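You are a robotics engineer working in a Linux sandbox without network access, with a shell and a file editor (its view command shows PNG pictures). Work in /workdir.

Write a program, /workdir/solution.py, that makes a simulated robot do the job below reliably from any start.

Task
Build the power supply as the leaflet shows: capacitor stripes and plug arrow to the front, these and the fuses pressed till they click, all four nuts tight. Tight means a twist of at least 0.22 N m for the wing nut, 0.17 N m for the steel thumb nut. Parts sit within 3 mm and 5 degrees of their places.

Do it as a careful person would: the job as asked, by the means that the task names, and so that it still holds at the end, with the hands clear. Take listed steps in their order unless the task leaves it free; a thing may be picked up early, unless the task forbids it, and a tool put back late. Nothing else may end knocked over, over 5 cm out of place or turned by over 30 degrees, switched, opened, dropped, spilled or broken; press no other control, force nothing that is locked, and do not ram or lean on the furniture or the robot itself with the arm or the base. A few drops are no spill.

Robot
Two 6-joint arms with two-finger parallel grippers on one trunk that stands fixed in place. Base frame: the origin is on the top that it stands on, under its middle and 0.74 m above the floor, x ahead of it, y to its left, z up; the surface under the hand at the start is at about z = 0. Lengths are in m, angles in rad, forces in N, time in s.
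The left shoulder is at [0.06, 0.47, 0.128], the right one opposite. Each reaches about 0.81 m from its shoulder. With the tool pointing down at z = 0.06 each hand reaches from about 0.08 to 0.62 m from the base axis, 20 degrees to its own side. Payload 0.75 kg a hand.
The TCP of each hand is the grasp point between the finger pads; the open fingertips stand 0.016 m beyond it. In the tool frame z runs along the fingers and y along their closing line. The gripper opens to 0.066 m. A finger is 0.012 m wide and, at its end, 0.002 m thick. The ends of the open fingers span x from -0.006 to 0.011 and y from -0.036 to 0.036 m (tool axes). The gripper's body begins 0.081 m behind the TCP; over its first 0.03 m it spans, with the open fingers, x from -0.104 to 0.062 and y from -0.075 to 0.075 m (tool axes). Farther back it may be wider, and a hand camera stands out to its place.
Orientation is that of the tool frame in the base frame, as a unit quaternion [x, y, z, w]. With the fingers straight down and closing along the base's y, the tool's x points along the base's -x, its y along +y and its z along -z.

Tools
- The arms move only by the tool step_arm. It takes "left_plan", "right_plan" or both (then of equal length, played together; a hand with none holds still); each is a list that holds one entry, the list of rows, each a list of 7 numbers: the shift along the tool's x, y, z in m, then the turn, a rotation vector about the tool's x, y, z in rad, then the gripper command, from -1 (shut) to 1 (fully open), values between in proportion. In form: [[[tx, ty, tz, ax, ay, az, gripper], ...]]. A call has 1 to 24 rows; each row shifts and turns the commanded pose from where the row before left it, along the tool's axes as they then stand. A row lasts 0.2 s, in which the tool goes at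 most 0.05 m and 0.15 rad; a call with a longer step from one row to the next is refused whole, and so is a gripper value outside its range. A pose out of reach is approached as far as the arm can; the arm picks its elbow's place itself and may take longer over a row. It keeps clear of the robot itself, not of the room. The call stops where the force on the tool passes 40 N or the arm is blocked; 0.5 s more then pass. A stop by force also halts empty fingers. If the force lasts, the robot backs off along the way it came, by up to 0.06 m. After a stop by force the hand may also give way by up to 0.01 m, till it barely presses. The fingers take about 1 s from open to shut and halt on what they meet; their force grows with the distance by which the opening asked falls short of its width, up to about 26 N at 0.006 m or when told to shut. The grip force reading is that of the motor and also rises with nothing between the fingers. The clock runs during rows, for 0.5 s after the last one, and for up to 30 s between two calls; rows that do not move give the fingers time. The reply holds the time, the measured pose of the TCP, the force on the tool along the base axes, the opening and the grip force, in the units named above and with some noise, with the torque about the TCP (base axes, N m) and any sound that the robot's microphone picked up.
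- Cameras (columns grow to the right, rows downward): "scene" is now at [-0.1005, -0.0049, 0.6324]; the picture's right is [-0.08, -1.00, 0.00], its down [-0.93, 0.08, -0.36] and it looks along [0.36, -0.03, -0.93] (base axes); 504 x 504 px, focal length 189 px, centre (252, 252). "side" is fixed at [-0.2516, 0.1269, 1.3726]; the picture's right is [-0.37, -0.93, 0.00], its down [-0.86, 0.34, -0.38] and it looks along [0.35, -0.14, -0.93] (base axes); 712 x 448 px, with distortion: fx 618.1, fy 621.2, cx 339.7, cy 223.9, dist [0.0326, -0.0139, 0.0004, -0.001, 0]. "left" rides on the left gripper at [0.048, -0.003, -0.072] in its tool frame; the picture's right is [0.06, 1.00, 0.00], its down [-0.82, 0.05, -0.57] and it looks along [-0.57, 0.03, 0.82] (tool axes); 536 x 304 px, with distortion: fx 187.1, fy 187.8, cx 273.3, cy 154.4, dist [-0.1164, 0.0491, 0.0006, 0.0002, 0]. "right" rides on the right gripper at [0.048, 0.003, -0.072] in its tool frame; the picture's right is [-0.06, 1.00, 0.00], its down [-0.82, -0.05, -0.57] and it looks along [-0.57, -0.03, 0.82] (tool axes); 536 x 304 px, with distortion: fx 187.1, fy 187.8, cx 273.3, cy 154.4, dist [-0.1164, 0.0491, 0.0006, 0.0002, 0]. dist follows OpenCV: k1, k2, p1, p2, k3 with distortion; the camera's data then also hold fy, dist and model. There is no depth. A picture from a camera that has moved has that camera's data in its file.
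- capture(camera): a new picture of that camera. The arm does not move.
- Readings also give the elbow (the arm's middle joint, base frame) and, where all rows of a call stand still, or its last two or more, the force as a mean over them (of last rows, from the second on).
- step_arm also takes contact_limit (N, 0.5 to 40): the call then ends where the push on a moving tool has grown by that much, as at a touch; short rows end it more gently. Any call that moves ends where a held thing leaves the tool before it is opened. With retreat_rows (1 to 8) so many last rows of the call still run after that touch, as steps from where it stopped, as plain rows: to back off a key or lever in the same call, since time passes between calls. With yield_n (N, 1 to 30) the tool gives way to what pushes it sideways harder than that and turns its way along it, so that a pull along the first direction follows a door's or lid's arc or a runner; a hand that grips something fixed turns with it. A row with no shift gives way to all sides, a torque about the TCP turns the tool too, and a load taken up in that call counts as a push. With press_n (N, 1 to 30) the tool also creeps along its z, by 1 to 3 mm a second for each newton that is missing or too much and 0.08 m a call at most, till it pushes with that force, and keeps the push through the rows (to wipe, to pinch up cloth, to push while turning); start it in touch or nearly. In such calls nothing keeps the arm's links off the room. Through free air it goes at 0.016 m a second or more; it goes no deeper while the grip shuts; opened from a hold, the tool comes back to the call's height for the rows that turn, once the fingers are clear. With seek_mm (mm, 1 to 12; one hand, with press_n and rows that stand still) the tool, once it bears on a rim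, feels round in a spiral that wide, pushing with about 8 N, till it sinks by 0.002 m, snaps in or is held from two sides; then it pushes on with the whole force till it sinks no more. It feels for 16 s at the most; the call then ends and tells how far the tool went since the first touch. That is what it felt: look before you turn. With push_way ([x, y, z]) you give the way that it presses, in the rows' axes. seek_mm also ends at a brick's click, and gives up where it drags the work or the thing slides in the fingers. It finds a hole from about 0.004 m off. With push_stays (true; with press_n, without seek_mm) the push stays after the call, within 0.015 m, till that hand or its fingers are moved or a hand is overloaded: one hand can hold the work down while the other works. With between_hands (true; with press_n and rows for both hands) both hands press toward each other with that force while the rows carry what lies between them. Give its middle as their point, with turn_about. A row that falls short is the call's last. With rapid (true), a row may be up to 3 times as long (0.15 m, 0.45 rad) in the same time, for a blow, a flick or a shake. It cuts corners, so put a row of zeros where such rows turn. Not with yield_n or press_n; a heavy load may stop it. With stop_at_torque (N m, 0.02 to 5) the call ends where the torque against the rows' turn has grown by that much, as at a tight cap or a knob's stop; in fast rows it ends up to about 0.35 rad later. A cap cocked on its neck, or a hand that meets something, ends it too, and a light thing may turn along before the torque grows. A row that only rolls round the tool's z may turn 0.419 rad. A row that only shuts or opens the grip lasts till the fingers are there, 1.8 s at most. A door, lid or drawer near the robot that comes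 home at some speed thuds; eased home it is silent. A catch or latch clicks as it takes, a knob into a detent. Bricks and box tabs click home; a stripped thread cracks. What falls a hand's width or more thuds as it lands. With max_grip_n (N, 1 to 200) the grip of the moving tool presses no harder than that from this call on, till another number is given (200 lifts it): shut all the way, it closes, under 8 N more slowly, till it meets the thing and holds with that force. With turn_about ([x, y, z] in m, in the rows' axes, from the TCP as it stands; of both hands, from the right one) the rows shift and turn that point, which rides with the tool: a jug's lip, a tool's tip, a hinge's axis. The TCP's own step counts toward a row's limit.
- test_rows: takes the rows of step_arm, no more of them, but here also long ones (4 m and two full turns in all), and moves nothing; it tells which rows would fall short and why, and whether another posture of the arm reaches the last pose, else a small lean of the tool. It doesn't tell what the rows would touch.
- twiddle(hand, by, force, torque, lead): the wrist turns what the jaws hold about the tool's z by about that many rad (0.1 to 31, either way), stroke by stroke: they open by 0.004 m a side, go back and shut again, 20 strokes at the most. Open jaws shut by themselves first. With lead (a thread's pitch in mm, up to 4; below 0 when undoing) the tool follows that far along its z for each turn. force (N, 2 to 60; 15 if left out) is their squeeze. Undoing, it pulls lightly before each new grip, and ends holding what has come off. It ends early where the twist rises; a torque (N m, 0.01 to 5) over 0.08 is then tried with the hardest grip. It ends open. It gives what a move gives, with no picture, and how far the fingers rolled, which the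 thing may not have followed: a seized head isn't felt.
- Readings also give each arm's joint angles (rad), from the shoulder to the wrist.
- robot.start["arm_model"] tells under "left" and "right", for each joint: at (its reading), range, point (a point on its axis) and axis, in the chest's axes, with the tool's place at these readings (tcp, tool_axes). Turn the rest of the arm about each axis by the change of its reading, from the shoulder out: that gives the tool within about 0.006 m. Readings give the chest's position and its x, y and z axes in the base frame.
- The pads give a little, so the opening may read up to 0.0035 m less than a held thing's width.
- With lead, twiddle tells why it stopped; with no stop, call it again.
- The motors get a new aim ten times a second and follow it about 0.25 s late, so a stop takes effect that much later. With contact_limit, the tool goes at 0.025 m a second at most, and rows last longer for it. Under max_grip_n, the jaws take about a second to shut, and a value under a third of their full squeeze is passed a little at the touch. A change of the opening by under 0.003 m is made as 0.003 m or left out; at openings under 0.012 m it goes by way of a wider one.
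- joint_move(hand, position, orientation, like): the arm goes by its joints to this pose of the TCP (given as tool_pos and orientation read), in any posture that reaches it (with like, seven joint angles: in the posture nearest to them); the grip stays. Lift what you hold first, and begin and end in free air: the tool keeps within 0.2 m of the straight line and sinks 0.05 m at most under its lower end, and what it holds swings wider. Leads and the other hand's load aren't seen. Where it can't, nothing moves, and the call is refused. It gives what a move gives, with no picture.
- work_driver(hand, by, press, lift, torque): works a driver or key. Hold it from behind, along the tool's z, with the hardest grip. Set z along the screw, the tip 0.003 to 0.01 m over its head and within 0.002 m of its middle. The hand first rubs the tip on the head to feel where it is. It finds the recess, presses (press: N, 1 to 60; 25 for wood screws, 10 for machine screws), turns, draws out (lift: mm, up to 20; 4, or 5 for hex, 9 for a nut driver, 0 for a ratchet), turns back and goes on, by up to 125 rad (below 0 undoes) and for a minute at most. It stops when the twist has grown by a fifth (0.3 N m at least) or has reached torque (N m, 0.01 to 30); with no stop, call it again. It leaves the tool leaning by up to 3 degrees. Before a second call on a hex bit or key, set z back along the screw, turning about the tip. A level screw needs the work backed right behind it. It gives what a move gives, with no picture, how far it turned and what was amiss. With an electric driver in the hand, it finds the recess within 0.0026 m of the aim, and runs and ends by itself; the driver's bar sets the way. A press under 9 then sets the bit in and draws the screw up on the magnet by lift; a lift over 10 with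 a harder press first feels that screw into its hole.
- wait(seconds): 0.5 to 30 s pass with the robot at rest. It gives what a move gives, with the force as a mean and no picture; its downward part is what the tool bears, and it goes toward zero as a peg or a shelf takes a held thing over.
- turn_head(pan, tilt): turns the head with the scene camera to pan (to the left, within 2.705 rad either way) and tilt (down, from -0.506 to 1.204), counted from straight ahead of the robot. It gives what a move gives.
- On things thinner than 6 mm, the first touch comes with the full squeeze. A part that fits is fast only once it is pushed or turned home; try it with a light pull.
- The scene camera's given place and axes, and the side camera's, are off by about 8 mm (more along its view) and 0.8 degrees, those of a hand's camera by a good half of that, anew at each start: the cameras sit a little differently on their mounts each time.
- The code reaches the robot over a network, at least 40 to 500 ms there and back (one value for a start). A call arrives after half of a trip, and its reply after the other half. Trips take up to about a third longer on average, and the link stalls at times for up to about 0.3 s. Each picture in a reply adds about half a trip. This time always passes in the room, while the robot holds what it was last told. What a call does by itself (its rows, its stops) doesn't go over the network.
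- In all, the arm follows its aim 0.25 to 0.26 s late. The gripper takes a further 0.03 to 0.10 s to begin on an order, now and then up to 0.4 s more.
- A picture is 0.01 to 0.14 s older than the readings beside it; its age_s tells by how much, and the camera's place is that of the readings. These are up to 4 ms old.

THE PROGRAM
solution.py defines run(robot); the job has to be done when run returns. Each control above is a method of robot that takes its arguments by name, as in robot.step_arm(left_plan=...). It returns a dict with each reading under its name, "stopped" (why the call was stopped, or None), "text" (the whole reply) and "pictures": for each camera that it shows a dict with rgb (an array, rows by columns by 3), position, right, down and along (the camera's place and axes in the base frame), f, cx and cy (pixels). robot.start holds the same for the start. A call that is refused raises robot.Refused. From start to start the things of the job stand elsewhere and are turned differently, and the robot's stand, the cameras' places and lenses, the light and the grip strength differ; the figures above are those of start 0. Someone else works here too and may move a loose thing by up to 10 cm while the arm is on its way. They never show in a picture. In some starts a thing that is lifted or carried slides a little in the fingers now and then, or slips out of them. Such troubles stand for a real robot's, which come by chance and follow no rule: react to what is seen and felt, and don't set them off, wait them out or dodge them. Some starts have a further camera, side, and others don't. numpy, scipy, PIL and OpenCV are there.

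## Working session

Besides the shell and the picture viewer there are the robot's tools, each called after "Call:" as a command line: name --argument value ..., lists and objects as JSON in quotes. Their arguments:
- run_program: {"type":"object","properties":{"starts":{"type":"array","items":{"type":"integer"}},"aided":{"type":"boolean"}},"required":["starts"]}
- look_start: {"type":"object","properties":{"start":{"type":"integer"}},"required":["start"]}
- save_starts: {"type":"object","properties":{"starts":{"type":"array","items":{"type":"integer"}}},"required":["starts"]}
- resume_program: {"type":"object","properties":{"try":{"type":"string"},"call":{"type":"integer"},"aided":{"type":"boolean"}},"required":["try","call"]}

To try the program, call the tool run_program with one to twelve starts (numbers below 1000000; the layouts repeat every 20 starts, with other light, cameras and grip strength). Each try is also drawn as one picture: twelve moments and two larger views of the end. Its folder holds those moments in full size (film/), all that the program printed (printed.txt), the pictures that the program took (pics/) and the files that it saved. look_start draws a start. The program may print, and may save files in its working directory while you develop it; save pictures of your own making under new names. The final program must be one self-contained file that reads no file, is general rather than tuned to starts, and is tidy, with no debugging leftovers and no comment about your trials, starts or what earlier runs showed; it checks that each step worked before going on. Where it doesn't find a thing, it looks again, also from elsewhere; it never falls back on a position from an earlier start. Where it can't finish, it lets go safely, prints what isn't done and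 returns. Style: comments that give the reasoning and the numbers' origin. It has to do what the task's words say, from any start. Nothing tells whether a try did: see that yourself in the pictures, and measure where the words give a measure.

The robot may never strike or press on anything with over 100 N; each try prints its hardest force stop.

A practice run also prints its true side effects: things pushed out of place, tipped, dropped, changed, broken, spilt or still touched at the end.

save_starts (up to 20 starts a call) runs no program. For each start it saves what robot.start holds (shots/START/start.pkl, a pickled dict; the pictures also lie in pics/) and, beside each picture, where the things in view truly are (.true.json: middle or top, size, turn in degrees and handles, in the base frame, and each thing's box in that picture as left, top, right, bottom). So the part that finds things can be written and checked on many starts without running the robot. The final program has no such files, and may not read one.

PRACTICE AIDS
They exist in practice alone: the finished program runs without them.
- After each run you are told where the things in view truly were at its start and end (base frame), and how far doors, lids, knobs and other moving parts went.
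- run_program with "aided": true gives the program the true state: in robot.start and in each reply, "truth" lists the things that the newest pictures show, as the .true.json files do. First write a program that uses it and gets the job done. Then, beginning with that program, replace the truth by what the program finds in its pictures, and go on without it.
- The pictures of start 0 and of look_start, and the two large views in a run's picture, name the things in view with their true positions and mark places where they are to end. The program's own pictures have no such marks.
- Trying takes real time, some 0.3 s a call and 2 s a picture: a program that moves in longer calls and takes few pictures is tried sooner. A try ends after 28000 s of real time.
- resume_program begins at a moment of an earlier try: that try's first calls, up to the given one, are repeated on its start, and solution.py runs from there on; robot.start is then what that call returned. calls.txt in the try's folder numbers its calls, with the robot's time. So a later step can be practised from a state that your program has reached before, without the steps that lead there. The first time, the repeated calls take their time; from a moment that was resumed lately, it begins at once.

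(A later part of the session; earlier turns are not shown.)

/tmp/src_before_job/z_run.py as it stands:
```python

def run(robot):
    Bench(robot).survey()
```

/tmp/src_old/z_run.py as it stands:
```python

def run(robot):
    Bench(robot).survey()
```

```bash
cd /workdir && cat src/f_world.py src/g_bench.py
```

```text
# ---------------------------------------------------------------------------------------------
# What is known of the bench: one Kalman filter over both arms' errors and all things' poses.
# ---------------------------------------------------------------------------------------------
class Thing:
    def __init__(self, kind, slot):
        self.kind, self.slot = kind, slot
        self.pose = None  # in the base frame, or in the tool's frame while an arm holds it; None if lost
        self.holder = None
        self.mounted = False
        self.last_place = None  # of a lost thing

    def where(self, joints=None):
        return self.holder.tool(joints) @ self.pose if self.holder else self.pose

    def lose(self):
        self.last_place = self.where()[:3, 3]
        self.pose, self.holder, self.mounted = None, None, False


def spread(level, height, lean, swing):
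    """Standard deviations of a thing's pose: along x and y, along z, about x and y, about z."""
    return np.array([level, level, height, lean, lean, swing]) + 1e-6


class Sight:
    """How a thing's edges fit a picture."""

    def __init__(self, step, information, agreeing, expected):
        self.step, self.information = step, information  # the pose's correction, and how well it is known
        self.agreeing, self.expected = agreeing, expected  # numbers of edge points
        self.share = agreeing / max(expected, 1)


class World:
    JITTER = slice(0, 6)  # what the joints differ by from their readings in one picture
    JITTER_SPREAD = np.array([0.4, 0.4, 0.4, 0.8, 0.8, 1.0]) / 1000
    NOISE = 0.35  # px, of one edge point
    BIAS = 0.25  # px, common to a whole curve: blur and glare make light things look larger
    LEAST = spread(0.08, 0.08, 0.002, 0.001)  # no picture is trusted farther than this

    def __init__(self, arms):
        self.arms, self.things = arms, []
        self.cov = np.zeros((6, 6))
        for arm in arms:
            arm.slot = self._grow(18)
            self.reset(arm.slot, ERROR_SPREAD)

    def _grow(self, size):
        self.cov = np.pad(self.cov, (0, size))
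        return slice(len(self.cov) - size, len(self.cov))

    def reset(self, slot, deviations):
        self.cov[slot], self.cov[:, slot] = 0, 0
        self.cov[slot, slot] = np.diag(np.square(deviations))

    def doubt(self, owner, deviations):
        self.cov[owner.slot, owner.slot] += np.diag(np.square(deviations))

    def jolt(self, deviations):
        """Allows for a slide of the chassis with all that is mounted, and for a little play between these."""
        slope, chassis = np.zeros((len(self.cov), 6)), self.things[0]
        for thing in [chassis, *(thing for thing in self.things if thing.mounted)]:
            together = np.eye(6)
            together[:3, 3:] = np.cross(np.eye(3), thing.pose[:3, 3] - chassis.pose[:3, 3]).T
            slope[thing.slot] = np.kron(np.eye(2), thing.pose[:3, :3].T) @ together * deviations
            self.doubt(thing, deviations / 4)
        self.cov += slope @ slope.T

    def add(self, kind):
        self.things.append(Thing(kind, self._grow(6)))
        return self.things[-1]

    def put(self, thing, frame, deviations, holder=None):
        thing.pose, thing.holder = frame, holder
        self.reset(thing.slot, deviations)

    def camera(self, view):
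        return view.arm.tool(view.joints) @ view.arm.mount() if view.arm else view.told

    @staticmethod
    def solids_of(kind, frame):
        """Per solid: the matrix from the base frame into its own, its half sizes, whether it is round."""
        into = np.tile(inverse(frame), (len(kind.solids), 1, 1))
        into[:, :3, 3] -= kind.solids[:, :3]
        return into, kind.solids[:, 3:6], kind.solids[:, 6] > 0

    def solids(self, without=()):
        things = [thing for thing in self.things if thing.pose is not None and thing not in without]
        return [np.concatenate(column) for column in zip(*(self.solids_of(t.kind, t.where()) for t in things))]

    @staticmethod
    def hidden(points, eye, solids):
        """Which points have a solid between them and the eye. Solids shrink so as not to hide their own edges."""
        into, half, is_round = solids
        half = np.maximum(half - 0.3, 0.05)[:, None]
        start = points @ into[:, :3, :3].transpose(0, 2, 1) + into[:, None, :3, 3]
        ray = (into[:, :3, :3] @ eye + into[:, :3, 3])[:, None] - start + 1e-9
        ends = np.stack([(-half - start) / ray, (half - start) / ray])
        enter, leave = ends.min(0).max(-1), ends.max(0).min(-1)
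        flat_start, flat_ray = start[..., :2], ray[..., :2]
        nearest = np.clip(-dot(flat_start, flat_ray) / dot(flat_ray, flat_ray), np.maximum(enter, 0), leave)
        within = length(flat_start + nearest[..., None] * flat_ray) < half[..., 0]
        return ((enter < leave) & (leave > 0) & (enter < 1) & (within | ~is_round[:, None])).any(0)

    def clearance(self, points, without=()):
        """The least distance from any of the points to any thing."""
        into, half, is_round = self.solids(without=without)
        local = abs(points @ into[:, :3, :3].transpose(0, 2, 1) + into[:, None, :3, 3])
        beyond = local - half[:, None]
        beyond[is_round, :, 0] = length(local[is_round, :, :2]) - half[is_round, :1]
        beyond[is_round, :, 1] = -99
        return (length(np.maximum(beyond, 0)) + np.minimum(beyond.max(-1), 0)).min()

    def _slope(self, view, thing):
        """How a thing seems to shift and turn along its own axes, per change of each unknown."""
        frame = thing.where(view.joints)
        seeming = -np.kron(np.eye(2), frame[:3, :3].T) @ view.arm.error_jacobian(view.joints, frame[:3, 3])
        if thing.holder:  # it rides with the tool, so only the camera's mount counts
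            seeming[:, :6], seeming[:, 12:] = 0, 0
        slope = np.zeros((6, len(self.cov)))
        slope[:, self.JITTER], slope[:, view.arm.slot], slope[:, thing.slot] = seeming[:, :6], seeming, np.eye(6)
        return slope

    def _edges(self, view, kind, relative, keep):
        """The pixels of the edge points in view, their normals, and how a change of pose moves them along these."""
        point, outward, counts = kind.seen_from(inverse(relative)[:3, 3])
        seen = carry(relative, point)
        pixels = view.pixels(seen)
        keep = keep & counts & view.shows(seen, pixels)
        point, seen, pixels = point[keep], seen[keep], pixels[keep]
        flow = (view.pixels(seen[:, None] + 0.01 * relative[:3, :3].T) - pixels[:, None]) * 100
        normals = unit(np.einsum("na,nak->nk", kind.edges[keep, 3:6], flow))[:, ::-1] * (1, -1)
        normals *= np.sign(np.einsum("na,nak,nk->n", outward[keep], flow, normals))[:, None]
        gain = np.einsum("nak,nk->na", flow, normals)
        return keep, pixels, normals, np.c_[gain, np.cross(point, gain)]

    def _snap(self, view, kind, relative, open_to_view, stiffness, step, reach):
        """Pulls a shape's edges onto the picture's, from coarse to fine."""
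        while True:
            keep, pixels, normals, slope = self._edges(view, kind, nudged(relative, step), open_to_view)
            if len(pixels) < 8:
                return None
            offsets, found = view.edge_offsets(pixels, normals, kind.edges[keep, 9:12], reach)
            goal = offsets + slope @ step
            member = kind.edges[keep, 14] == np.arange(kind.curves)[:, None]
            for scale in (reach / 1.5, reach / 2.5, reach / 3):  # strays count less and less
                noise = max(self.NOISE, reach / 6)
                weight = found / (1 + ((goal - slope @ step) / scale) ** 2) ** 2 / noise ** 2
                weighted = slope.T * weight
                weighted -= (weighted @ member.T / (member @ weight + self.BIAS ** -2)) @ (member * weight)
                step = np.linalg.solve(weighted @ slope + stiffness, weighted @ goal)
            if reach <= 2:
                return Sight(step, weighted @ slope, (found & (abs(goal - slope @ step) < 0.8)).sum(), len(goal))
            reach = max(2, round(reach * 0.6))

    def sight(self, view, kind, frame, prior, solids):
        """The best fit of a shape near a pose with that covariance; None if too little of it is in view."""
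        camera = self.camera(view)
        relative = inverse(camera) @ frame
        points = carry(frame, kind.seen_from(inverse(relative)[:3, 3])[0])
        rays = camera[:3, 3] - points
        # Farther off or flatter, neighbouring edges blur into each other.
        near = (length(rays) < 200 + 2.5 * kind.radius) & (rays[:, 2] > 0.4 * length(rays))
        keep = self._edges(view, kind, relative, near)[0]
        if keep.sum() < 8:
            return None
        open_to_view = near & ~self.hidden(points, camera[:3, 3], solids)
        slope = self._edges(view, kind, relative, open_to_view)[3]
        if len(slope) < 8:
            return None
        blur = np.sqrt(dot(slope @ prior, slope).max())  # px
        reach = int(np.clip(1.5 + 2.5 * blur, 3, 3 + kind.radius / 12))
        # Where the doubt is wider than edges can be told apart, many first guesses compete.
        guesses = np.random.default_rng(0).multivariate_normal(np.zeros(6), prior, int(min(6 * (blur / reach) ** 2, 50)))
        stiffness = np.linalg.inv(prior)
        sights = [self._snap(view, kind, relative, open_to_view, stiffness, guess, reach)
                  for guess in [np.zeros(6), *guesses]]
        return max(filter(None, sights), key=lambda s: s.agreeing - s.step @ stiffness @ s.step / 4, default=None)

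    def measure(self, view, thing, solids=None):
        """Learns from one thing in a picture. True if it is where expected, False if not, None if out of view."""
        slope = self._slope(view, thing)
        prior = slope @ self.cov @ slope.T + np.diag(self.LEAST ** 2)
        sight = self.sight(view, thing.kind, thing.where(view.joints), prior, solids or self.solids())
        TRACE('sight', self, view, thing, sight, prior)
        if sight is None:
            return None
        stiffness = np.linalg.inv(prior)
        if sight.share < 0.5 or sight.agreeing < 8 or sight.step @ stiffness @ sight.step > 30:
            return False
        gain = self.cov @ slope.T @ stiffness
        self.cov -= gain @ (prior - np.linalg.inv(sight.information + stiffness)) @ gain.T
        self._correct(gain @ sight.step, view)
        return True

    def _correct(self, change, view):
        view.joints = view.joints + change[self.JITTER]
        for arm in self.arms:
            arm.errors += change[arm.slot]
        for thing in self.things:
            if thing.pose is not None:
                thing.pose = nudged(thing.pose, change[thing.slot])

    def observe(self, view):
        """Learns from all things in a hand's picture, the best known first; tells the outcome for each."""
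        view.locate()
        self.reset(self.JITTER, self.JITTER_SPREAD)
        solids = self.solids()
        self.doubt(view.arm, ERROR_SPREAD / 500)  # the errors change a little with the posture
        # The cues of the other kinds hold against the blue tray only, not against the chassis.
        plain = (BOARD, TRANSFORMER, CAPACITOR, PLUG, FUSE)
        return {thing: self.measure(view, thing, solids) for thing in self.things
                if thing.pose is not None and not thing.holder and (thing.kind in plain or not thing.mounted)}

    def matches(self, view, thing, frames):
        """How strongly a thing's edges show at each of these poses: near 0 by chance, 0.2 to 0.7 if it is there."""
        kind, camera, others, scores = thing.kind, self.camera(view), self.solids([thing]), []
        near = length((others[0] @ frames[0][:, 3])[:, :3]) < 50 + length(others[1])
        for frame in frames:
            relative = inverse(camera) @ frame
            solids = [np.concatenate([a[near], b]) for a, b in zip(others, self.solids_of(kind, frame))]
            points = carry(frame, kind.seen_from(inverse(relative)[:3, 3])[0])
            _, pixels, normals, _ = self._edges(view, kind, relative, ~self.hidden(points, camera[:3, 3], solids))
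            scores.append(view.edge_strengths(pixels, normals).sum() / (len(pixels) + 4) if len(pixels) else 0)
        return np.array(scores)

    def plan_view(self, views, xs, ys, height):
        """The log colours of a level grid, blended from the pictures that see it best, and where any does."""
        grid = np.stack([*np.meshgrid(xs, ys, indexing="ij"), np.full((len(xs), len(ys)), height)], -1)
        total, weights = 0, 0
        for view in views:
            camera = self.camera(view)
            seen = carry(inverse(camera), grid).astype(np.float32)
            pixels = view.pixels(seen)
            distance = length(seen)
            weight = view.shows(seen, pixels) * ((camera[2, 3] - height) / distance) ** 6 * (200 / distance) ** 4
            weight *= 1 - 0.98 * view.blackness(pixels)
            total, weights = total + np.log(view.colours(pixels) + 12) * weight[..., None], weights + weight
        return (total / (weights[..., None] + 1e-12)).astype(np.float32), weights > 1e-5

    def candidates(self, views, kind, area, height, count):
        """(score, pose) of the best matches of a kind's marks in a convex area, with its origin at that height."""
        cell = 1.0 if kind.radius < 20 else 2.0
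        span = np.arange(-int((kind.radius + 14) / cell), int((kind.radius + 14) / cell) + 1) * cell
        xs, ys = (np.arange(low + span[0], high + span[-1], cell) for low, high in zip(area.min(0), area.max(0)))
        colours, covered = self.plan_view(views, xs, ys, height + kind.face)
        layers = [colours @ mark[0].astype(np.float32) for mark in kind.marks]
        x, y = np.meshgrid(span, span, indexing="ij")
        best, best_angle = np.full(covered.shape, -9.0), np.zeros(covered.shape)
        turns = int(kind.period / min(0.2, 8 / kind.radius)) + 1
        for angle in (np.arange(turns) - turns // 2) * kind.period / turns:
            u, v = x * np.cos(angle) + y * np.sin(angle), y * np.cos(angle) - x * np.sin(angle)
            shares = []
            for layer, (_, high, low, contrast) in zip(layers, kind.marks):
                kernel = high(u, v) / high(u, v).sum() - low(u, v) / low(u, v).sum()
                shares.append(cv2.filter2D(layer, -1, (kernel / contrast).astype(np.float32)))
            score = 0.8 * np.min(shares, 0) + 0.2 * np.mean(shares, 0)  # every mark has to be there
            best_angle[score > best] = angle
            best = np.maximum(best, score)
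        allowed = np.zeros(covered.shape, np.uint8)
        cv2.fillConvexPoly(allowed, np.round((area - (xs[0], ys[0])) / cell)[:, ::-1].astype(np.int32), 1)
        allowed &= cv2.erode(covered.astype(np.uint8), np.ones((len(span) // 2,) * 2))
        best[allowed == 0] = -9
        found = []
        while len(found) < count and best.max() > 0.35:
            i, j = np.unravel_index(best.argmax(), best.shape)
            found.append((best[i, j], pose((xs[i], ys[j], height), turn(Z * best_angle[i, j]))))
            best[np.hypot(xs[:, None] - xs[i], ys - ys[j]) < kind.radius + 3] = -9
        return found


# ---------------------------------------------------------------------------------------------
# Finding things.
# ---------------------------------------------------------------------------------------------
# Where each hand looks first: the way from the chassis to the tray's end on its side, and from the
# tray's middle to its back (both 0..1), the TCP's height, the turn toward the chassis and the lean.
# Turns and leans differ widely, since only that tells the errors of the joints from each other.
SURVEY = [(0.15, 0.0, 170, 0.0, 0.0), (0.15, -0.3, 130, -0.6, 0.15), (0.2, 0.3, 120, 0.8, -0.2),
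          (0.35, 0.0, 150, 1.5, 0.3), (0.5, 0.5, 120, 0.0, -0.3), (0.5, 0.0, 100, -0.8, 0.0),
          (0.5, -0.55, 100, 0.3, -0.1), (0.8, -0.55, 100, 1.3, 0.0), (0.8, 0.5, 130, 0.6, -0.25),
          (0.8, -0.1, 150, -0.2, 0.1), (0.88, -0.65, 110, 0.0, 0.0)]
SURVEY_VIEWS = len(SURVEY)
CLEAR_SIGHT = np.array([-0.2, 0.0, 0.98])  # in the tool's frame: the middle of the view beside the fingers
CAMERA_PLACE = np.array([48.0, 0.0, -72.0])
JUST_FOUND = spread(2.0, 0.3, 0.002, 0.15)
BETWEEN_VIEWS = spread(0.4, 0.2, 0.002, 0.01)


class Bench:
    """The robot, and what it sees on the tray."""

    def __init__(self, robot):
        self.robot = robot
        self.arms = [Arm(robot, "left"), Arm(robot, "right")]
        self.world = World(self.arms)
        self.chassis = self.world.add(CHASSIS)
        self.tray = None  # its four corners
        self.decoys = []  # places where a thing seemed to be and wasn't

    def find_tray(self):
        """The tray is the largest blue patch in the head's picture, and the chassis lies on it."""
        xs, ys = np.arange(60, 700, 3.0), np.arange(-700, 700, 3.0)
        picture = self.robot.start["pictures"]["scene"]
        for pan, tilt in ((0.0, 1.1), (0.4, 0.9), (-0.4, 0.9), (0.0, 1.1)):
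            views = [View(picture)]
            colours, covered = self.world.plan_view(views, xs, ys, FLOOR + 5)
            blue = covered & (colours @ WARM < -0.3) & (colours @ (Z - Y) > 0.13)
            blue = cv2.morphologyEx(blue.astype(np.uint8), cv2.MORPH_CLOSE, np.ones((9, 9)))
            outlines = cv2.findContours(blue, cv2.RETR_EXTERNAL, cv2.CHAIN_APPROX_SIMPLE)[0]
            if outlines:
                corners = cv2.boxPoints(cv2.minAreaRect(max(outlines, key=cv2.contourArea)))
                self.tray = corners[:, ::-1] * 3.0 + (xs[0], ys[0])
                for _, frame in self.world.candidates(views, CHASSIS, self.tray, FLOOR + CHASSIS.rests[0], 1):
                    return frame
            self.robot.turn_head(pan=pan, tilt=tilt)
            picture = self.robot.capture(camera="scene")["pictures"]["scene"]
        raise Failed("the tray with the chassis was not found")

    def view_from(self, arm, point, height, yaw, lean=0.0):
        """Brings a hand's camera over a point of the tray. Gives its picture in a list, empty if out of reach."""
        axes = turn(Z * yaw) @ turn(-Y * lean) @ DOWN
        eye, ray = axes @ CAMERA_PLACE + Z * height, axes @ CLEAR_SIGHT
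        hit = eye + ray * (FLOOR - eye[2]) / ray[2]
        target = pose((*(point[:2] - hit[:2]), height), axes)
        try:
            path = arm.path([target], 40)
        except Failed:
            return []
        arm.follow(path, rest=1)
        return [arm.look()]

    def survey(self):
        """Looks over the tray with both hands, which finds the parts and the arms' errors together."""
        world, frame = self.world, self.find_tray()
        extent = carry(inverse(frame), np.c_[self.tray, np.zeros(4)])
        left, right = self.arms
        ends = {left: extent[:, 1].max(), right: extent[:, 1].min()}
        self.parking = {arm: pose(carry(frame, (-20, 0.85 * end, 170)), DOWN) for arm, end in ends.items()}
        left.move(self.parking[left])
        views = []
        for arm in (right, left):
            for out, back, height, yaw, lean in SURVEY:
                point = carry(frame, (back * extent[:, 0].max(), out * ends[arm], 0))
                views += self.view_from(arm, point, height, heading(frame) - np.sign(ends[arm]) * yaw, lean)
        self.chassis.pose = frame
        # The errors are too large for one linear step, so the pictures are gone through again and
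        # again, each time from the result before: by the chassis alone, with the big parts, with all.
        for kinds in ([], [], LOOSE_KINDS[:6], LOOSE_KINDS[6:]):
            for kind in kinds:
                self.search([world.add(kind) for _ in range(kind.count)], views, self.tray)
            world.reset(self.chassis.slot, spread(12, 0, 0, 0.04))
            for arm in self.arms:
                world.reset(arm.slot, ERROR_SPREAD)
            for thing in world.things[1:]:
                world.reset(thing.slot, JUST_FOUND)
            confirmed = [view.arm for view in views if world.observe(view)[self.chassis]]
            TRACE('pass', self, views, confirmed)
            if min(confirmed.count(arm) for arm in self.arms) < 3:
                raise Failed("the hands' cameras did not make out the chassis")

    def fit(self, views, kind, frame):
        """Fits one pose to the nearest pictures in turn. Gives it with the counts of agreeing and expected points."""
        world, cov, counts = self.world, np.diag(JUST_FOUND ** 2), []
        others = world.solids()
        for view in sorted(views, key=lambda view: length(world.camera(view)[:3, 3] - frame[:3, 3])):
            prior = cov + np.diag(BETWEEN_VIEWS ** 2)
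            solids = [np.concatenate(pair) for pair in zip(others, world.solids_of(kind, frame))]
            sight = world.sight(view, kind, frame, prior, solids) if len(counts) < 5 else None
            if sight:
                stiffness = np.linalg.inv(prior)
                fits = sight.share > 0.4 and sight.step @ stiffness @ sight.step < 16
                counts.append((sight.agreeing * fits, sight.expected))
                if fits:
                    frame, cov = nudged(frame, sight.step), np.linalg.inv(sight.information + stiffness)
        return frame, *np.sum([(0, 0), *counts], 0)

    def search(self, things, views, area):
        """Gives lost things of one kind the places where their marks show and their edges fit."""
        kind, found = things[0].kind, []
        for rest in kind.rests:
            candidates = self.world.candidates(views, kind, area, FLOOR + rest, kind.count + 14)
            for score, frame in [entry for entry in candidates if self.is_free(entry[1])][:len(things) + 5]:
                if kind is CAPACITOR:  # its stripe is a notch in a thin rim, told only from the exact middle
                    middle = self.fit(views, kind, frame)[0][None, :2, 3]
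                    score, frame = [*self.world.candidates(views, kind, middle, FLOOR, 1), (0, frame)][0]
                frame, agreeing, expected = self.fit(views, kind, frame)
                share = agreeing / (expected + 5)
                TRACE('candidate', kind, score, share, frame)
                if share > 0.45:
                    tried = sum(length(frame[:3, 3] - place) < 5 for place in self.decoys)
                    found.append((share + 0.3 * min(score, 1) + 0.1 * (rest == kind.rests[0]) - 0.2 * tried, frame))
        found.sort(key=lambda entry: -entry[0])
        for thing in things:
            for frame in [frame for _, frame in found if self.is_free(frame)][:1]:
                self.world.put(thing, frame, JUST_FOUND)

    def is_free(self, frame):
        """Whether no known thing stands at a pose's spot."""
        return self.world.clearance(frame[:3, 3] + np.arange(-6, 30, 3)[:, None] * Z) > 2
```

```bash
cd /workdir && cat src/h_hands.py
```

```text
# ---------------------------------------------------------------------------------------------
# Taking and carrying.
# ---------------------------------------------------------------------------------------------
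JUST_PLACED = spread(0.6, 0.5, 0.01, 0.03)
JOLT = spread(0.3, 0.0, 0.0, 0.002)  # the chassis has some play in its corner brackets
ON_TARGET = np.array([1.4, 2.2, 2.0])  # how far open fingers may be off, along the tool's axes


def hand_points(opening):
    """Points on the fingers, which widen and thicken toward their roots, and under the gripper's body."""
    points = [(x, y, -81) for x in (-100, -50, 0, 60) for y in (-75, 0, 75)]
    for rise in (0, 4, 8, 14, 20, 28, 36, 44, 52, 70):
        for x in np.linspace(-2.5 - 0.38 * rise, 7 + 0.25 * rise, 4):
            for y in np.linspace(0, 2.5 + 0.47 * rise, 3) + opening / 2:
                points += [(x, y, TIP - rise), (x, -y, TIP - rise)]
    return np.array(points)


def spins(period):
    """The turns about z that leave a thing of this period as it was."""
    return np.arange(0, 2 * np.pi - 0.01, period or np.pi / 12)


def pinch(frame, angle, tips, ahead=1.5):
    """The upright tool over a frame's origin, with the fingertips at that height in the frame.

    The pads' middle lies about 1.5 mm along the tool's x; by default that comes over the origin.
    """
    return pose(frame[:3, 3], turn(Z * angle)) @ pose((ahead, 0, tips + TIP), DOWN)


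class Hands(Bench):
    """Finds, takes, carries and lets go. One arm works at a time, while the other keeps to its end of the tray."""

    def __init__(self, robot):
        super().__init__(robot)
        self.view, self.seen = None, {}  # its newest picture, and which things this shows where expected
        self.held = None
        self.span = 0.0  # the opening with which the held thing was taken
        self.stands = []  # (kind, pose) of all that was taken from a holder, which stays behind

    def use_arm_at(self, point):
        arm = self.arms[int(carry(inverse(self.chassis.pose), point)[1] < 0)]
        if arm is not self.arm:
            self.park()
            self.arm = arm

    def park(self):
        self.travel(self.parking[self.arm], 66)

    def look(self):
        self.view = self.arm.look()
        self.seen = self.world.observe(self.view)
        TRACE('look', self, self.view, self.seen)

    def height_seen(self, thing, heights):
        """By which of these heights a thing has to be raised to fit the newest picture, and how well it then does."""
        frame = thing.where(self.view.joints)
        scores = self.world.matches(self.view, thing, [raised(frame, height) for height in heights])
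        best = np.argmax(scores - 0.03 * np.minimum(abs(heights), 2))  # in doubt it has stayed
        TRACE('say', '  height', thing.kind.name, heights[best], scores[best], scores[np.argmin(abs(heights))])
        return heights[best], scores[best]

    def find(self, thing):
        """Looks for a lost thing from several sides: round its last place first, then all over the tray."""
        ends = [self.parking[arm][:3, 3] for arm in sorted(self.arms, key=lambda arm: arm is not self.arm)]
        middle = self.chassis.pose[:3, 3]
        spots = [middle + share * (end - middle) for end in ends for share in (0.6, 1.0)]
        square = np.array([[1, 1], [1, -1], [-1, -1], [-1, 1]])
        for spot in spots if thing.last_place is None else [thing.last_place, *spots]:
            self.use_arm_at(spot)
            self.rise(110)
            self.arm.set_opening(66, wait=False)
            centre = np.array([np.clip(spot[0], middle[0] - 30, middle[0] + 30), spot[1], 0])
            views = [view for x, y, yaw in ((0, 50, -0.9), (-50, 0, 0), (50, 0, 0), (0, -50, 0.9))
                     for view in self.view_from(self.arm, centre + (x, y, 0), 110, yaw)]
            for view in views:
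                self.world.observe(view)
            if views:
                self.search([thing], views, spot[:2] + 120 * square)
            TRACE('say', 'FIND', thing.kind.name, spot, thing.pose is not None and thing.pose[:3, 3])
            if thing.pose is not None:
                return
        raise Failed(f"the {thing.kind.name} was not found")

    def merit(self, tool, opening, without):
        """How good a pose is for the hand: first room for the fingers, then a wrist near its usual roll."""
        try:
            roll = self.arm.posture(tool)[5]
            self.arm.posture(raised(tool, 50))
        except Failed:
            return -np.inf
        room = self.world.clearance(carry(tool, hand_points(opening)), without)
        return min(room, 8) - abs(heading(tool @ pose(axes=DOWN))) - 20 * max(abs(roll) - 2.6, 0)

    def go(self, *targets, step):
        if not self.arm.move(*targets, step=step):
            raise Failed(f"the hand was stopped on its way ({self.arm.reply['stopped']})")

    def rise(self, height):
        tool = self.arm.tool()
        if tool[2, 3] < height - 2:
            self.go(raised(tool, height - tool[2, 3]), step=15)

    def travel(self, target, opening=None):
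        """Up, across and down, with hand and load over all that stands between."""
        start, held = self.arm.tool(), [self.held] if self.held else []
        points = np.vstack([hand_points(66), *(carry(t.pose, t.kind.edges[:, :3] * (1, 1, 0)) for t in held)])
        line = np.linspace(start[:3, 3], target[:3, 3], 2 + int(length(target[:2, 3] - start[:2, 3]) / 10))
        # The tallest loose part may have been moved since it was seen, so the way is never lower than that.
        height = FLOOR + CAPACITOR.top + 12 + points[:, 2].max()
        while height < 150 and min(self.world.clearance(points @ end[:3, :3].T + (x, y, height), held)
                                   for x, y, _ in line for end in (start, target)) < 12:
            height += 8
        self.rise(height)
        if opening:
            self.arm.set_opening(opening, wait=False)
        # The corner is given twice, so that the trailing arm doesn't cut it.
        self.go(*[raised(target, height - target[2, 3])] * (2 if target[2, 3] < height - 1 else 0), target, step=25)

    def approach(self, target):
        """Brings the open fingers down to the pose that a function gives from the newest pictures.

        The joints stick too much for small corrections, so a miss is mended by coming down anew.
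        """
        arm, bias = self.arm, np.zeros(3)
        for attempt in range(6):
            miss = (inverse(target()) @ arm.tool())[:3, 3]
            TRACE('say', '  approach', attempt, miss)
            if (abs(miss) < ON_TARGET * (1 + 0.15 * attempt * (attempt > 2))).all():
                return
            if attempt:
                bias -= np.clip(target()[:3, :3] @ miss / 2, -1, 1)
            goal = pose(bias) @ target()
            self.go(*[raised(goal, 8)] * (2 if miss[2] > -8 else 0), goal, step=4.5)
            self.look()
        raise Failed("the fingers did not get into place")

    def shut(self, kind):
        """Tells whether the fingers then span the kind's width, less what the pads give."""
        self.arm.set_opening(0)
        self.arm.relax()
        self.span = self.arm.opening
        return abs(self.span - (kind.width - 1.3)) < 2.4

    def confirm(self, thing):
        """Makes sure by the newest picture that a loose thing is where it is thought to be."""
        seen, score = self.seen[thing], self.world.matches(self.view, thing, [thing.pose])[0]
        TRACE('say', '  confirm', seen, score)
        if not seen and score < 0.25 and not thing.mounted:
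            self.decoys.append(thing.pose[:3, 3])
            thing.lose()
            raise Failed(f"the {thing.kind.name} is no longer where it was")

    def pick(self, thing, goal):
        """Takes a thing with a grip that also leaves room for the hand at the thing's goal."""
        self.use_arm_at(thing.pose[:3, 3])
        arm, kind, world = self.arm, thing.kind, self.world
        opening = min(kind.width + 14, 66)
        tips = max(kind.tips, FLOOR - 1 - thing.pose[2, 3])  # off its holder, the tips just touch the floor
        ahead = 0.7 if kind in (WING_NUT, THUMB_NUT) else 1.5  # a nut has to turn about the wrist's axis

        def grasp(frame, spin):
            return pinch(frame, heading(frame) + spin, tips, ahead)

        def merit(spin):
            there = [self.merit(grasp(goal, spin + more), kind.width + 6, [thing])
                     for more in spins(kind.period)] if kind.period else [0]
            return max(there) + self.merit(grasp(thing.pose, spin), opening, [thing])

        spin = max(spins(kind.period and np.pi), key=merit)
        self.travel(raised(grasp(thing.pose, spin), kind.top - tips + 20), opening)
        self.look()
        self.confirm(thing)
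        self.approach(lambda: grasp(thing.pose, spin))
        self.confirm(thing)
        if not self.shut(kind):
            if not thing.mounted:
                thing.lose()
            raise Failed(f"the fingers missed the {kind.name}")
        if kind is SPACER or len(kind.rests) > 1:
            self.stands.append((kind, thing.pose))

        # The fingers centre what they take, and square it if it has flat sides; a picture tells the rest.
        held = inverse(arm.tool()) @ (thing.pose if kind.period else spun(thing.pose, spin))
        held[1, 3] = 0
        squared = kind in (BOARD, PLUG, FUSE)
        if squared:
            held = spun(held, wrapped(heading(held), np.pi))
        world.put(thing, held, np.array([0.5, 0.2, 0.1, 0.005, 0.005, 0.01 if squared else 0.07]), arm)
        self.held, thing.mounted = thing, False
        self.look()
        seen = world.measure(self.view, thing)
        TRACE('say', '  taken', seen, self.span, held[:3, 3], thing.pose[:3, 3])
        arm.push = -3.0 if kind is TRANSFORMER else 0.0  # its weight
        self.go(raised(arm.tool(), 25), step=4)
        self.check_hold()
        world.doubt(thing, spread(0.1, 0.2, 0.004, 0.005))
        seen = world.measure(self.view, thing)
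        TRACE('say', '  lifted', seen, arm.opening, thing.pose[:3, 3], turn_of(held[:3, :3].T @ thing.pose[:3, :3]) * 57.3)

    def check_grip(self):
        if abs(self.arm.opening - self.span) > 1.8:
            raise Failed(f"the {self.held.kind.name} slipped")

    def check_hold(self):
        """Makes sure that the thing is still held, and sees how far it has slid along the fingers."""
        thing = self.held
        self.check_grip()
        self.look()
        depth = TIP - thing.pose[2, 3] + thing.kind.top - 1.5  # after that it would be out of the fingers
        rise, score = self.height_seen(thing, np.arange(5, -max(depth, 1), -0.5))
        if score > 0.15 and abs(rise) > 0.7:
            thing.pose = raised(thing.pose, -rise)

    def let_go(self, frame):
        """Opens by little, since neighbours are near, and backs off upward."""
        arm, thing = self.arm, self.held
        self.world.put(thing, frame, JUST_PLACED)
        self.held, arm.push = None, 0.0
        arm.set_opening(arm.opening + 8.5)
        self.go(raised(arm.tool(), frame[2, 3] + thing.kind.top + 16 + TIP - arm.tool()[2, 3]), step=6)

    def step_down(self, target, height, end, stride):
        """One step toward a pose, from so high over it to 2.5 mm under the end. False if something is in the way.

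        The arm yields 1 mm to some 1.3 to 3 N, so a short step only touches what it meets.
        """
        start, goal = self.arm.tool()[2, 3], max(height - stride, end - 2.5)
        self.arm.move(raised(target, goal), step=stride / 2.4, free=False)
        return start - self.arm.tool()[2, 3] > 0.4 * (height - goal)

    def touch_down(self, target):
        """Down toward a pose till something is met, or to just under it."""
        for _ in range(12):
            height = self.arm.tool()[2, 3] - target[2, 3]
            if height < -1.5 or not self.step_down(target, height, -1.5, 4):
                return

    def free_spot(self):
        """Where the held thing can be laid down: the board on its stand, all else on bare floor near by."""
        thing, here = self.held, self.held.where()
        if thing.kind is BOARD:
            return [frame for kind, frame in self.stands if kind is BOARD][-1]
        outline = self.tray.astype(np.float32)

        def merit(spot):
            room = min(cv2.pointPolygonTest(outline, tuple(spot), True) - 10,
                       self.world.clearance(np.array([[*spot, FLOOR + 10]]), [thing]),
                       *(length(spot - frame[:2, 3]) - kind.radius for kind, frame in self.stands))
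            return min(room - thing.kind.radius, 14) - length(spot - here[:2, 3]) / 50

        side = np.sign(self.parking[self.arm][1, 3] - self.chassis.pose[1, 3])
        spots = carry(self.chassis.pose, [(x, side * y, 0) for x in range(-96, 97, 8) for y in range(140, 380, 8)])
        return pose((*max(spots[:, :2], key=merit), FLOOR + thing.kind.rests[-1]))

    def free_hand(self):
        """After a mishap: lays down what the fingers still hold, and takes them out of the way."""
        arm, thing = self.arm, self.held
        arm.relax(rest=5)  # fingers that have lost their thing take a second to meet
        TRACE('say', 'free hand', arm.opening)
        if thing and arm.opening > 1.2:
            target = self.free_spot() @ inverse(thing.pose)
            self.go(raised(arm.tool(), 15), step=4)
            self.travel(raised(target, 25))
            self.touch_down(target)
            self.let_go(thing.where())
        else:
            arm.set_opening(arm.opening + 10)
        if thing:
            self.held = None
            thing.lose()
        self.rise(110)
```

```bash
cd /workdir && cat src/i_job.py src/z_run.py
```

```text
# ---------------------------------------------------------------------------------------------
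# The job.
# ---------------------------------------------------------------------------------------------
class Seat:
    """A part's place on the chassis or the board. Its entry is the height over it at which the two first meet."""

    def __init__(self, kind, base, place, entry, angle=0.0):
        self.kind, self.base, self.place, self.entry = kind, base, pose(place, turn(Z * angle)), entry


def leaflet():
    """All seats, in the leaflet's order. The heights are the thicknesses of the parts below, added up."""
    studs = [(x, y + BOARD_PLACE[1], top) for (x, y), top in zip(CORNERS, STUD_TOPS)]
    on_board = BOARD_PLACE[2] + BOARD_TOP
    return [
        *(Seat(kind, CHASSIS, (x, y, z), BOLT_TOP - z)
          for kind, z in ((PAD, 0), (TRANSFORMER, 3), (DISC, 30.6), (WING_NUT, 33.7)) for x, y in BOLTS),
        *(Seat(SPACER, CHASSIS, (x, y, 0), top) for x, y, top in studs),
        Seat(BOARD, CHASSIS, BOARD_PLACE, max(STUD_TOPS) - BOARD_PLACE[2]),
        *(Seat(THUMB_NUT, CHASSIS, (x, y, on_board), top - on_board) for x, y, top in studs[:2]),
        *(Seat(FUSE, BOARD, (x, y, 9), 6, np.pi / 2) for x, y in FUSE_CLIPS),
        *(Seat(CAPACITOR, BOARD, (x, y, BOARD_TOP), 4.5) for x, y in CAPACITOR_RINGS),
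        Seat(PLUG, BOARD, (*PLUG_SOCKET, BOARD_TOP), 7)]


TIGHT = {WING_NUT: 0.22, THUMB_NUT: 0.17}  # N m, from the task
# The turn after which a nut offers the same grip again (two wings, ten flats), and the opening
# with which the fingers pass round it.
REGRIP = {WING_NUT: (np.pi, 44), THUMB_NUT: (np.pi / 5, 33)}
STROKE = (-2.85, 1.6)  # rad; the wrist's range is 3.05 either way, and the rest is kept for tightening
RUN_DOWN = 38.0  # rad; either nut takes six turns from the thread's start to its seat
SNUG = 0.12  # N m; three times what the wrist's friction reads
# How high a push fit stands over its seat before the click, and from where down it is surely in its guide.
PUSH_FITS = {FUSE: (3.0, 4.8), CAPACITOR: (1.1, 3.2), PLUG: (1.5, 5.9)}


class Job(Hands):
    """Mounts the parts one by one."""

    def __init__(self, robot):
        super().__init__(robot)
        self.seats = leaflet()  # those still empty; the first is being worked on
        self.spin = 0.0  # which of its like ways round the held part is to go in

    def build(self):
        self.survey()
        while self.seats:
            self.mount(next(t for t in self.world.things if t.kind is self.seats[0].kind and not t.mounted))
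            self.seats.pop(0)

    def mount(self, thing):
        """Takes a part to its seat and makes it fast; after a mishap, begins again from where the part then is."""
        fit = self.start_nut if thing.kind in TIGHT else self.press_in if thing.kind in PUSH_FITS else self.slip_on
        TRACE('say', '=====', thing.kind.name)
        for _ in range(6):
            if thing.pose is None:
                self.find(thing)
            try:
                self.pick(thing, self.seat())
                fit(thing)
                break
            except Failed as mishap:
                print(f"Trying again: {mishap}")
                TRACE('say', 'MISHAP', mishap)
                self.recover()
        else:
            raise Failed(f"the {thing.kind.name} could not be fitted")
        if thing.kind in TIGHT:
            self.screw_down(thing)

    def recover(self):
        try:
            self.free_hand()
        except Failed:  # the thing may slip out while it is being laid down
            self.free_hand()

    # Bringing a part to its seat

    def base(self):
        return next(thing for thing in self.world.things if thing.kind is self.seats[0].base)

    def seat(self):
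        return self.base().pose @ self.seats[0].place

    def target(self, height=0.0):
        """The tool's pose with the held part so high over its seat."""
        return raised(spun(self.seat(), self.spin), height) @ inverse(self.held.pose)

    def offset(self):
        """Where the held part is, counted from its seat."""
        return self.held.where()[:3, 3] - self.seat()[:3, 3]

    def bring(self, thing):
        """Carries the held part to just over its entry."""
        arm, entry = self.arm, self.seats[0].entry

        def merit(spin):
            tool = spun(self.seat(), spin) @ inverse(thing.pose)
            if thing.kind in TIGHT:  # wound back, for a long first stroke
                return -abs(arm.clockwise * wrapped(arm.solve(tool, arm.joints)[5]) - STROKE[0] - 0.1)
            return self.merit(tool, thing.kind.width + 6, [thing, self.base()])

        self.spin = max(spins(0 if thing.kind in TIGHT else thing.kind.period), key=merit)
        self.travel(self.target(entry + 20))
        self.check_hold()
        seen = self.seen[self.base()]
        self.go(self.target(entry + 4), step=3)
        self.check_hold()
        seen = seen, self.seen[self.base()]
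        TRACE('say', '  over', seen, self.offset())

    def lower(self, end, enough, within=np.inf):
        """Lowers the held part to so high over its seat; a stall under the second height counts as well.

        The joints stop with half a mm of scatter, which is about the play. So a part that stalls,
        or ends farther aside than it may, is lifted and comes down again: first against its
        miss, then also on a spiral round the aim, in case that is off.
        """
        entry, bias = self.seats[0].entry, np.zeros(3)
        for attempt in range(14):
            aside = 0.45 * np.sqrt(max(attempt - 2, 0)) * turn(Z * 2.4 * attempt) @ X
            while (height := self.offset()[2]) > end + 1:
                # Past the threads' starts and steps, in the top 11 mm, the strides are longer.
                sank = self.step_down(pose(bias + aside) @ self.target(), height, end, 4 if height > entry - 11 else 8)
                TRACE('say', '  lower', attempt, self.offset(), self.arm.force.round(), '' if sank else 'STALL')
                self.check_grip()
                if not sank:
                    break
            miss = self.offset() - aside
            if miss[2] < enough and abs(miss[:2]).max() < within + 0.1 * attempt:
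                return
            bias[:2] -= np.clip(miss[:2] / 2, -0.6, 0.6)
            self.lift(5)
        raise Failed(f"the {self.held.kind.name} did not go down to its seat")

    def lift(self, height):
        self.arm.move(self.target(self.offset()[2] + height), step=2.5, free=False)
        self.world.jolt(JOLT / 2)
        self.check_hold()

    def leave(self, thing, height=0.0):
        """Lets go of the part at its seat, and looks that it stays."""
        self.let_go(raised(spun(self.seat(), self.spin), height))
        thing.mounted = True
        self.world.jolt(JOLT)
        self.look()
        seen = self.seen.get(thing)
        TRACE('say', '  left', seen, self.height_seen(thing, np.arange(-2, 2.1)), (inverse(self.seat()) @ thing.pose)[:3, 3])

    def slip_on(self, thing):
        """Threads a part on its bolt or studs. The thin ones slide down the last mm, where the fingertips end."""
        self.bring(thing)
        under = TIP - thing.pose[2, 3]
        end = under + 1.5 if under > -1.5 else 0
        self.lower(end, end + 2.5)
        self.leave(thing)

    # Push fits

    def bear(self, target, forces):
        """Pushes down toward a pose, harder each time, till it clicks or the hand slides past the pose."""
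        arm, clicks = self.arm, self.arm.clicks
        for force in forces:
            arm.push = force
            arm.move(raised(target, arm.tool()[2, 3] - target[2, 3] - 1), free=False, rest=2)
            TRACE('say', '  bear', arm.push, (arm.tool() - target)[:3, 3], arm.force.round())
            if arm.clicks > clicks or arm.tool()[2, 3] < target[2, 3] - 2:
                break
        arm.relax()

    def press_in(self, thing):
        """Pushes a part home in the fingers and, if it slides in these before it clicks, with their tips."""
        arm, kind = self.arm, thing.kind
        proud, guided = PUSH_FITS[kind]
        self.bring(thing)
        clicks = arm.clicks
        for _ in range(3):
            # The clips' end stops leave a fuse little play, and it tilts in the fingers rather than stall.
            self.lower(proud, guided, 0.6 if kind is FUSE else np.inf)
            if arm.clicks == clicks:
                self.bear(self.target(), (7, 12) if kind is FUSE else (10, 15, 20, 25))  # a fuse slides at 12 N
            if arm.clicks > clicks or kind is FUSE:
                break
            self.check_hold()
            if self.offset()[2] < proud + 2:
                break
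            self.lift(6)
        else:
            raise Failed(f"the {kind.name} did not go into its socket")
        self.leave(thing, proud * (arm.clicks == clicks))
        if arm.clicks == clicks:
            arm.set_opening(0)
            top = pinch(self.seat(), heading(arm.tool()) + np.pi, kind.top + 0.5, 2.0)
            for forces in ((16, 23, 30), (22, 29, 35)):  # the task's push fits take 25 N at the most
                self.go(raised(top, proud + 3), step=4)
                self.touch_down(top)
                self.bear(top, forces)
                self.go(raised(top, 15), step=5)
                if arm.clicks > clicks:
                    self.world.put(thing, spun(self.seat(), self.spin), JUST_PLACED)
                    return
            self.world.doubt(thing, JUST_FOUND)
            raise Failed(f"the {kind.name} did not click")

    # Nuts

    def start_nut(self, nut):
        """Sets a nut on its thread and gives it a first stroke under a light push."""
        arm = self.arm
        self.bring(nut)
        for _ in range(4):
            self.lower(3.5, 7.6)  # a nut rests 4.5 to 6 mm over its seat, or a little more on its chamfer
            arm.move(self.target(self.offset()[2] - 2), free=False)
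            start = arm.wound()
            free = arm.roll(STROKE[1] - start, stop_at_torque=SNUG)
            TRACE('say', '  first stroke', free, self.offset(), arm.torque[2], arm.opening, arm.force.round())
            self.check_grip()
            if free and self.offset()[2] < 6.3:  # lower than it could lie on the bolt's end
                self.world.put(nut, raised(self.seat(), self.offset()[2]), JUST_PLACED)
                self.held, nut.mounted = None, True
                return
            arm.roll(start - arm.wound())
            self.lift(6)
        raise Failed(f"the {nut.kind.name} did not catch its thread")

    def regrip(self, nut, limit, ahead):
        """Lets go of the nut, rolls back toward that limit and takes it again, squarely and low."""
        arm = self.arm
        period, opening = REGRIP[nut.kind]
        back = max((arm.wound() - limit) // period, 0) * period
        for _ in range(4):
            arm.set_opening(opening)
            arm.roll(-back)
            self.world.jolt(JOLT / 2)
            angle = heading(arm.tool()) + np.pi
            self.approach(lambda: pinch(self.seat(), angle, 3.5, ahead))
            if self.shut(nut.kind):
                return
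            TRACE('say', '  MISGRIP', self.span)
            back = 0.8 * np.sign(arm.wound() + 1.5)  # it met the wings
        raise Failed(f"the fingers found no hold on the {nut.kind.name}")

    def is_down(self, nut):
        """Whether a picture shows the nut in the fingers on its seat."""
        nut.pose = pose(self.seat()[:3, 3], turn(Z * heading(self.arm.tool())))
        self.look()
        return self.height_seen(nut, np.arange(-1, 7, 0.5))[0] < 2.5

    def screw_down(self, nut):
        """Runs a nut down stroke by stroke, and tightens it."""
        arm, turned, idle = self.arm, STROKE[1] - STROKE[0], [0.04]
        # The twist aimed at is well over the one asked for; it is lowered only if the grip can't bear it.
        margins = [1.45, 1.3, 1.2, 1.12]
        arm.relax()
        for _ in range(24):
            self.regrip(nut, STROKE[0], 1.0)
            start = arm.wound()
            free = arm.roll(STROKE[1] - start, stop_at_torque=SNUG)
            turned += arm.wound() - start
            TRACE('say', '  stroke', turned, free, carry(inverse(arm.tool()), self.seat()[:3, 3]), arm.torque[2], self.span, arm.opening, arm.force.round())
            if free:
                idle.append(arm.torque[2])
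            elif self.is_down(nut) or turned > 0.85 * RUN_DOWN:
                self.regrip(nut, 0.0, 2.2)  # nearer the pads' edge, the twist would squeeze the nut out
                if self.tighten(np.clip(np.median(idle), 0.03, 0.1) + margins.pop(0) * TIGHT[nut.kind]):
                    arm.set_opening(REGRIP[nut.kind][1])
                    self.go(raised(arm.tool(), 30), step=6)
                    self.world.jolt(2 * JOLT)
                    self.look()
                    return
                if not margins:
                    break
        raise Failed(f"the {nut.kind.name} did not come tight")

    def tighten(self, twist):
        """Turns on in small steps till the wrist reads this twist. False if the grip gives way first.

        The seat takes up some 0.05 N m per step. A wing nut's hub slips at about 0.15 N m, and
        half a rad later the fingers bear on the wings.
        """
        arm = self.arm
        for _ in range(17):
            arm.roll(0.08, rest=1)
            readings = [arm.torque[2]]
            while len(readings) < 3 and np.mean(readings) > twist - 0.02:  # one reading is off by 0.025 N m
                arm.send([], rest=1)
                readings.append(arm.torque[2])
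            TRACE('say', '  tighten', twist, np.array(readings), arm.opening, carry(inverse(arm.tool()), self.seat()[:3, 3]))
            if abs(arm.opening - self.span) > 1.6:
                break
            if np.mean(readings) > twist:
                return True
        return False


def run(robot):
    job = Job(robot)
    try:
        job.build()
        job.park()
        print("The power supply is built.")
    except (Failed, robot.Refused) as reason:
        print(f"Stopped: {reason}. Not done: {', '.join(seat.kind.name for seat in job.seats) or 'parking the hands'}.")
        TRACE('say', 'STOPPED', traceback.format_exc())
        if job.chassis.pose is not None:
            try:
                job.recover()
                job.park()
            except (Failed, robot.Refused) as further:
                print(f"The hand stays where it is: {further}.")
```

```bash
cd /workdir && cat dev/build.py dev/off.py dev/snap.py dev/crops.py dev/sub.py; ls runs/015_start6; wc -l runs/015_start*/said.txt
```

```text
"""build.py [dev tail file] : joins src/*.py into solution.py (dev build with log, or final without)"""
import sys,glob,re
def source():
    return ''.join(open(f).read() for f in sorted(glob.glob('/workdir/src/*.py')))
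if __name__=='__main__':
    s=source()
    if len(sys.argv)>1: s+=open('/workdir/dev/tail.py').read()+open('/workdir/dev/state.py').read()+(open(sys.argv[1]).read() if sys.argv[1]!='-' else '')
    else: s=re.sub(r'^ *TRACE\(.*\n','',s,flags=re.M).rstrip()+'\n'
    open('/workdir/solution.py','w').write(s);compile(s,'solution.py','exec');print(len(s.split('\n')),'lines')
"""offline harness: the present source on the stored state and picture of a look"""
import sys;sys.path.insert(0,'/workdir/dev')
from replay import *
from crops import pics
G=load();globals().update({k:v for k,v in G.items() if not k.startswith('__') and k not in('run','play')})
class Run:
    def __init__(s,run):
        s.start,s.L,s.P=pics(run);s.S=pickle.load(open(f'/workdir/states/{run}.pkl','rb'));s.old=run<'015'
    def at(s,n,state=None):
        class R:start=s.start
        b=G.get('Job',G['Hands'])(R);R.start=[e[2] for e in s.L[:n] if e[0]!='capture'][-1];restore(b,s.S[state or n])
        if s.old and WING_NUT.width<20:
            for t in b.world.things:
                if t.kind is WING_NUT and t.pose is not None:t.pose=t.pose@pose(axes=turn(Z*np.pi/2))
        h=s.L[n-1][1]['camera'];arm=b.arms[h=='right'];p=dict(s.L[n-1][2]['pictures'][h]);p['rgb']=cv2.imread(s.P[n])[...,::-1]
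        v=View(p,arm);v.locate();return b,v
def sheet(ims,cols):
    while len(ims)%cols:ims.append(ims[0]*0)
    cv2.imwrite('/tmp/o.png',np.vstack([np.hstack(ims[i:i+cols]) for i in range(0,len(ims),cols)]))
"""snap.py RUN: replays a try with its own source and stores the state after each look"""
import sys;sys.path.insert(0,'/workdir/dev')
from replay import *
from state import snapshot
run=sys.argv[1];G=load_run(run);snaps={}
def look(b,v,out):
    n=len(G['LOG']);snaps[n]=snapshot(b);snaps[n]['out']=[out.get(t) for t in b.world.things];snaps[n]['hand']=v.arm.hand
G['HOOKS']['look']=look
play(G,run)
pickle.dump(snaps,open(f'/workdir/states/{run}.pkl','wb'))
import sys,os,pickle,cv2,numpy as np
def pics(run):
    d=f'/workdir/runs/{run}';s,L=pickle.load(open(d+'/log.pkl','rb'))
    P=sorted([f for f in os.listdir(d+'/pics') if f.endswith('png') and not f.startswith('000')],key=lambda f:int(f.split('_')[0]))
    idx=[i+1 for i,e in enumerate(L) if e[2]['pictures']];P=P[len(P)-len(idx):]
    return s,L,{i:f'{d}/pics/{p}' for i,p in zip(idx,P)}
if __name__=='__main__':
    W=int(os.environ.get("W",60));Y0=int(os.environ.get("Y",155));ims=[];cols=int(os.environ.get('C',6))
    for a in sys.argv[1:]:
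        if '_' in a:s,L,P=pics(a);continue
        n=int(a)
        while n not in P:n-=1
        o=cv2.imread(P[n])[::-1,::-1][Y0-W:Y0+W,263-W:263+W];o=cv2.resize(o,(240,240),interpolation=cv2.INTER_CUBIC);cv2.putText(o,str(n),(3,15),0,.5,(0,255,255),1);ims.append(o)
    while len(ims)%cols:ims.append(ims[0]*0)
    cv2.imwrite('/tmp/o.png',np.vstack([np.hstack(ims[i:i+cols]) for i in range(0,len(ims),cols)]))
def sub(p,*pairs):
    p='/workdir/src/'+p+'.py';s=open(p).read()
    for a,b in pairs:
        assert s.count(a)==1,(p,a,s.count(a));s=s.replace(a,b)
    open(p,'w').write(s)
calls.txt
film
film.png
log.pkl
pics
printed.txt
said.txt
solution.py
   543 runs/015_start10/said.txt
   540 runs/015_start11/said.txt
   611 runs/015_start12/said.txt
   500 runs/015_start13/said.txt
   514 runs/015_start14/said.txt
   518 runs/015_start15/said.txt
   494 runs/015_start16/said.txt
   323 runs/015_start17/said.txt
   493 runs/015_start6/said.txt
   552 runs/015_start7/said.txt
   483 runs/015_start8/said.txt
   518 runs/015_start9/said.txt
  6089 total
```

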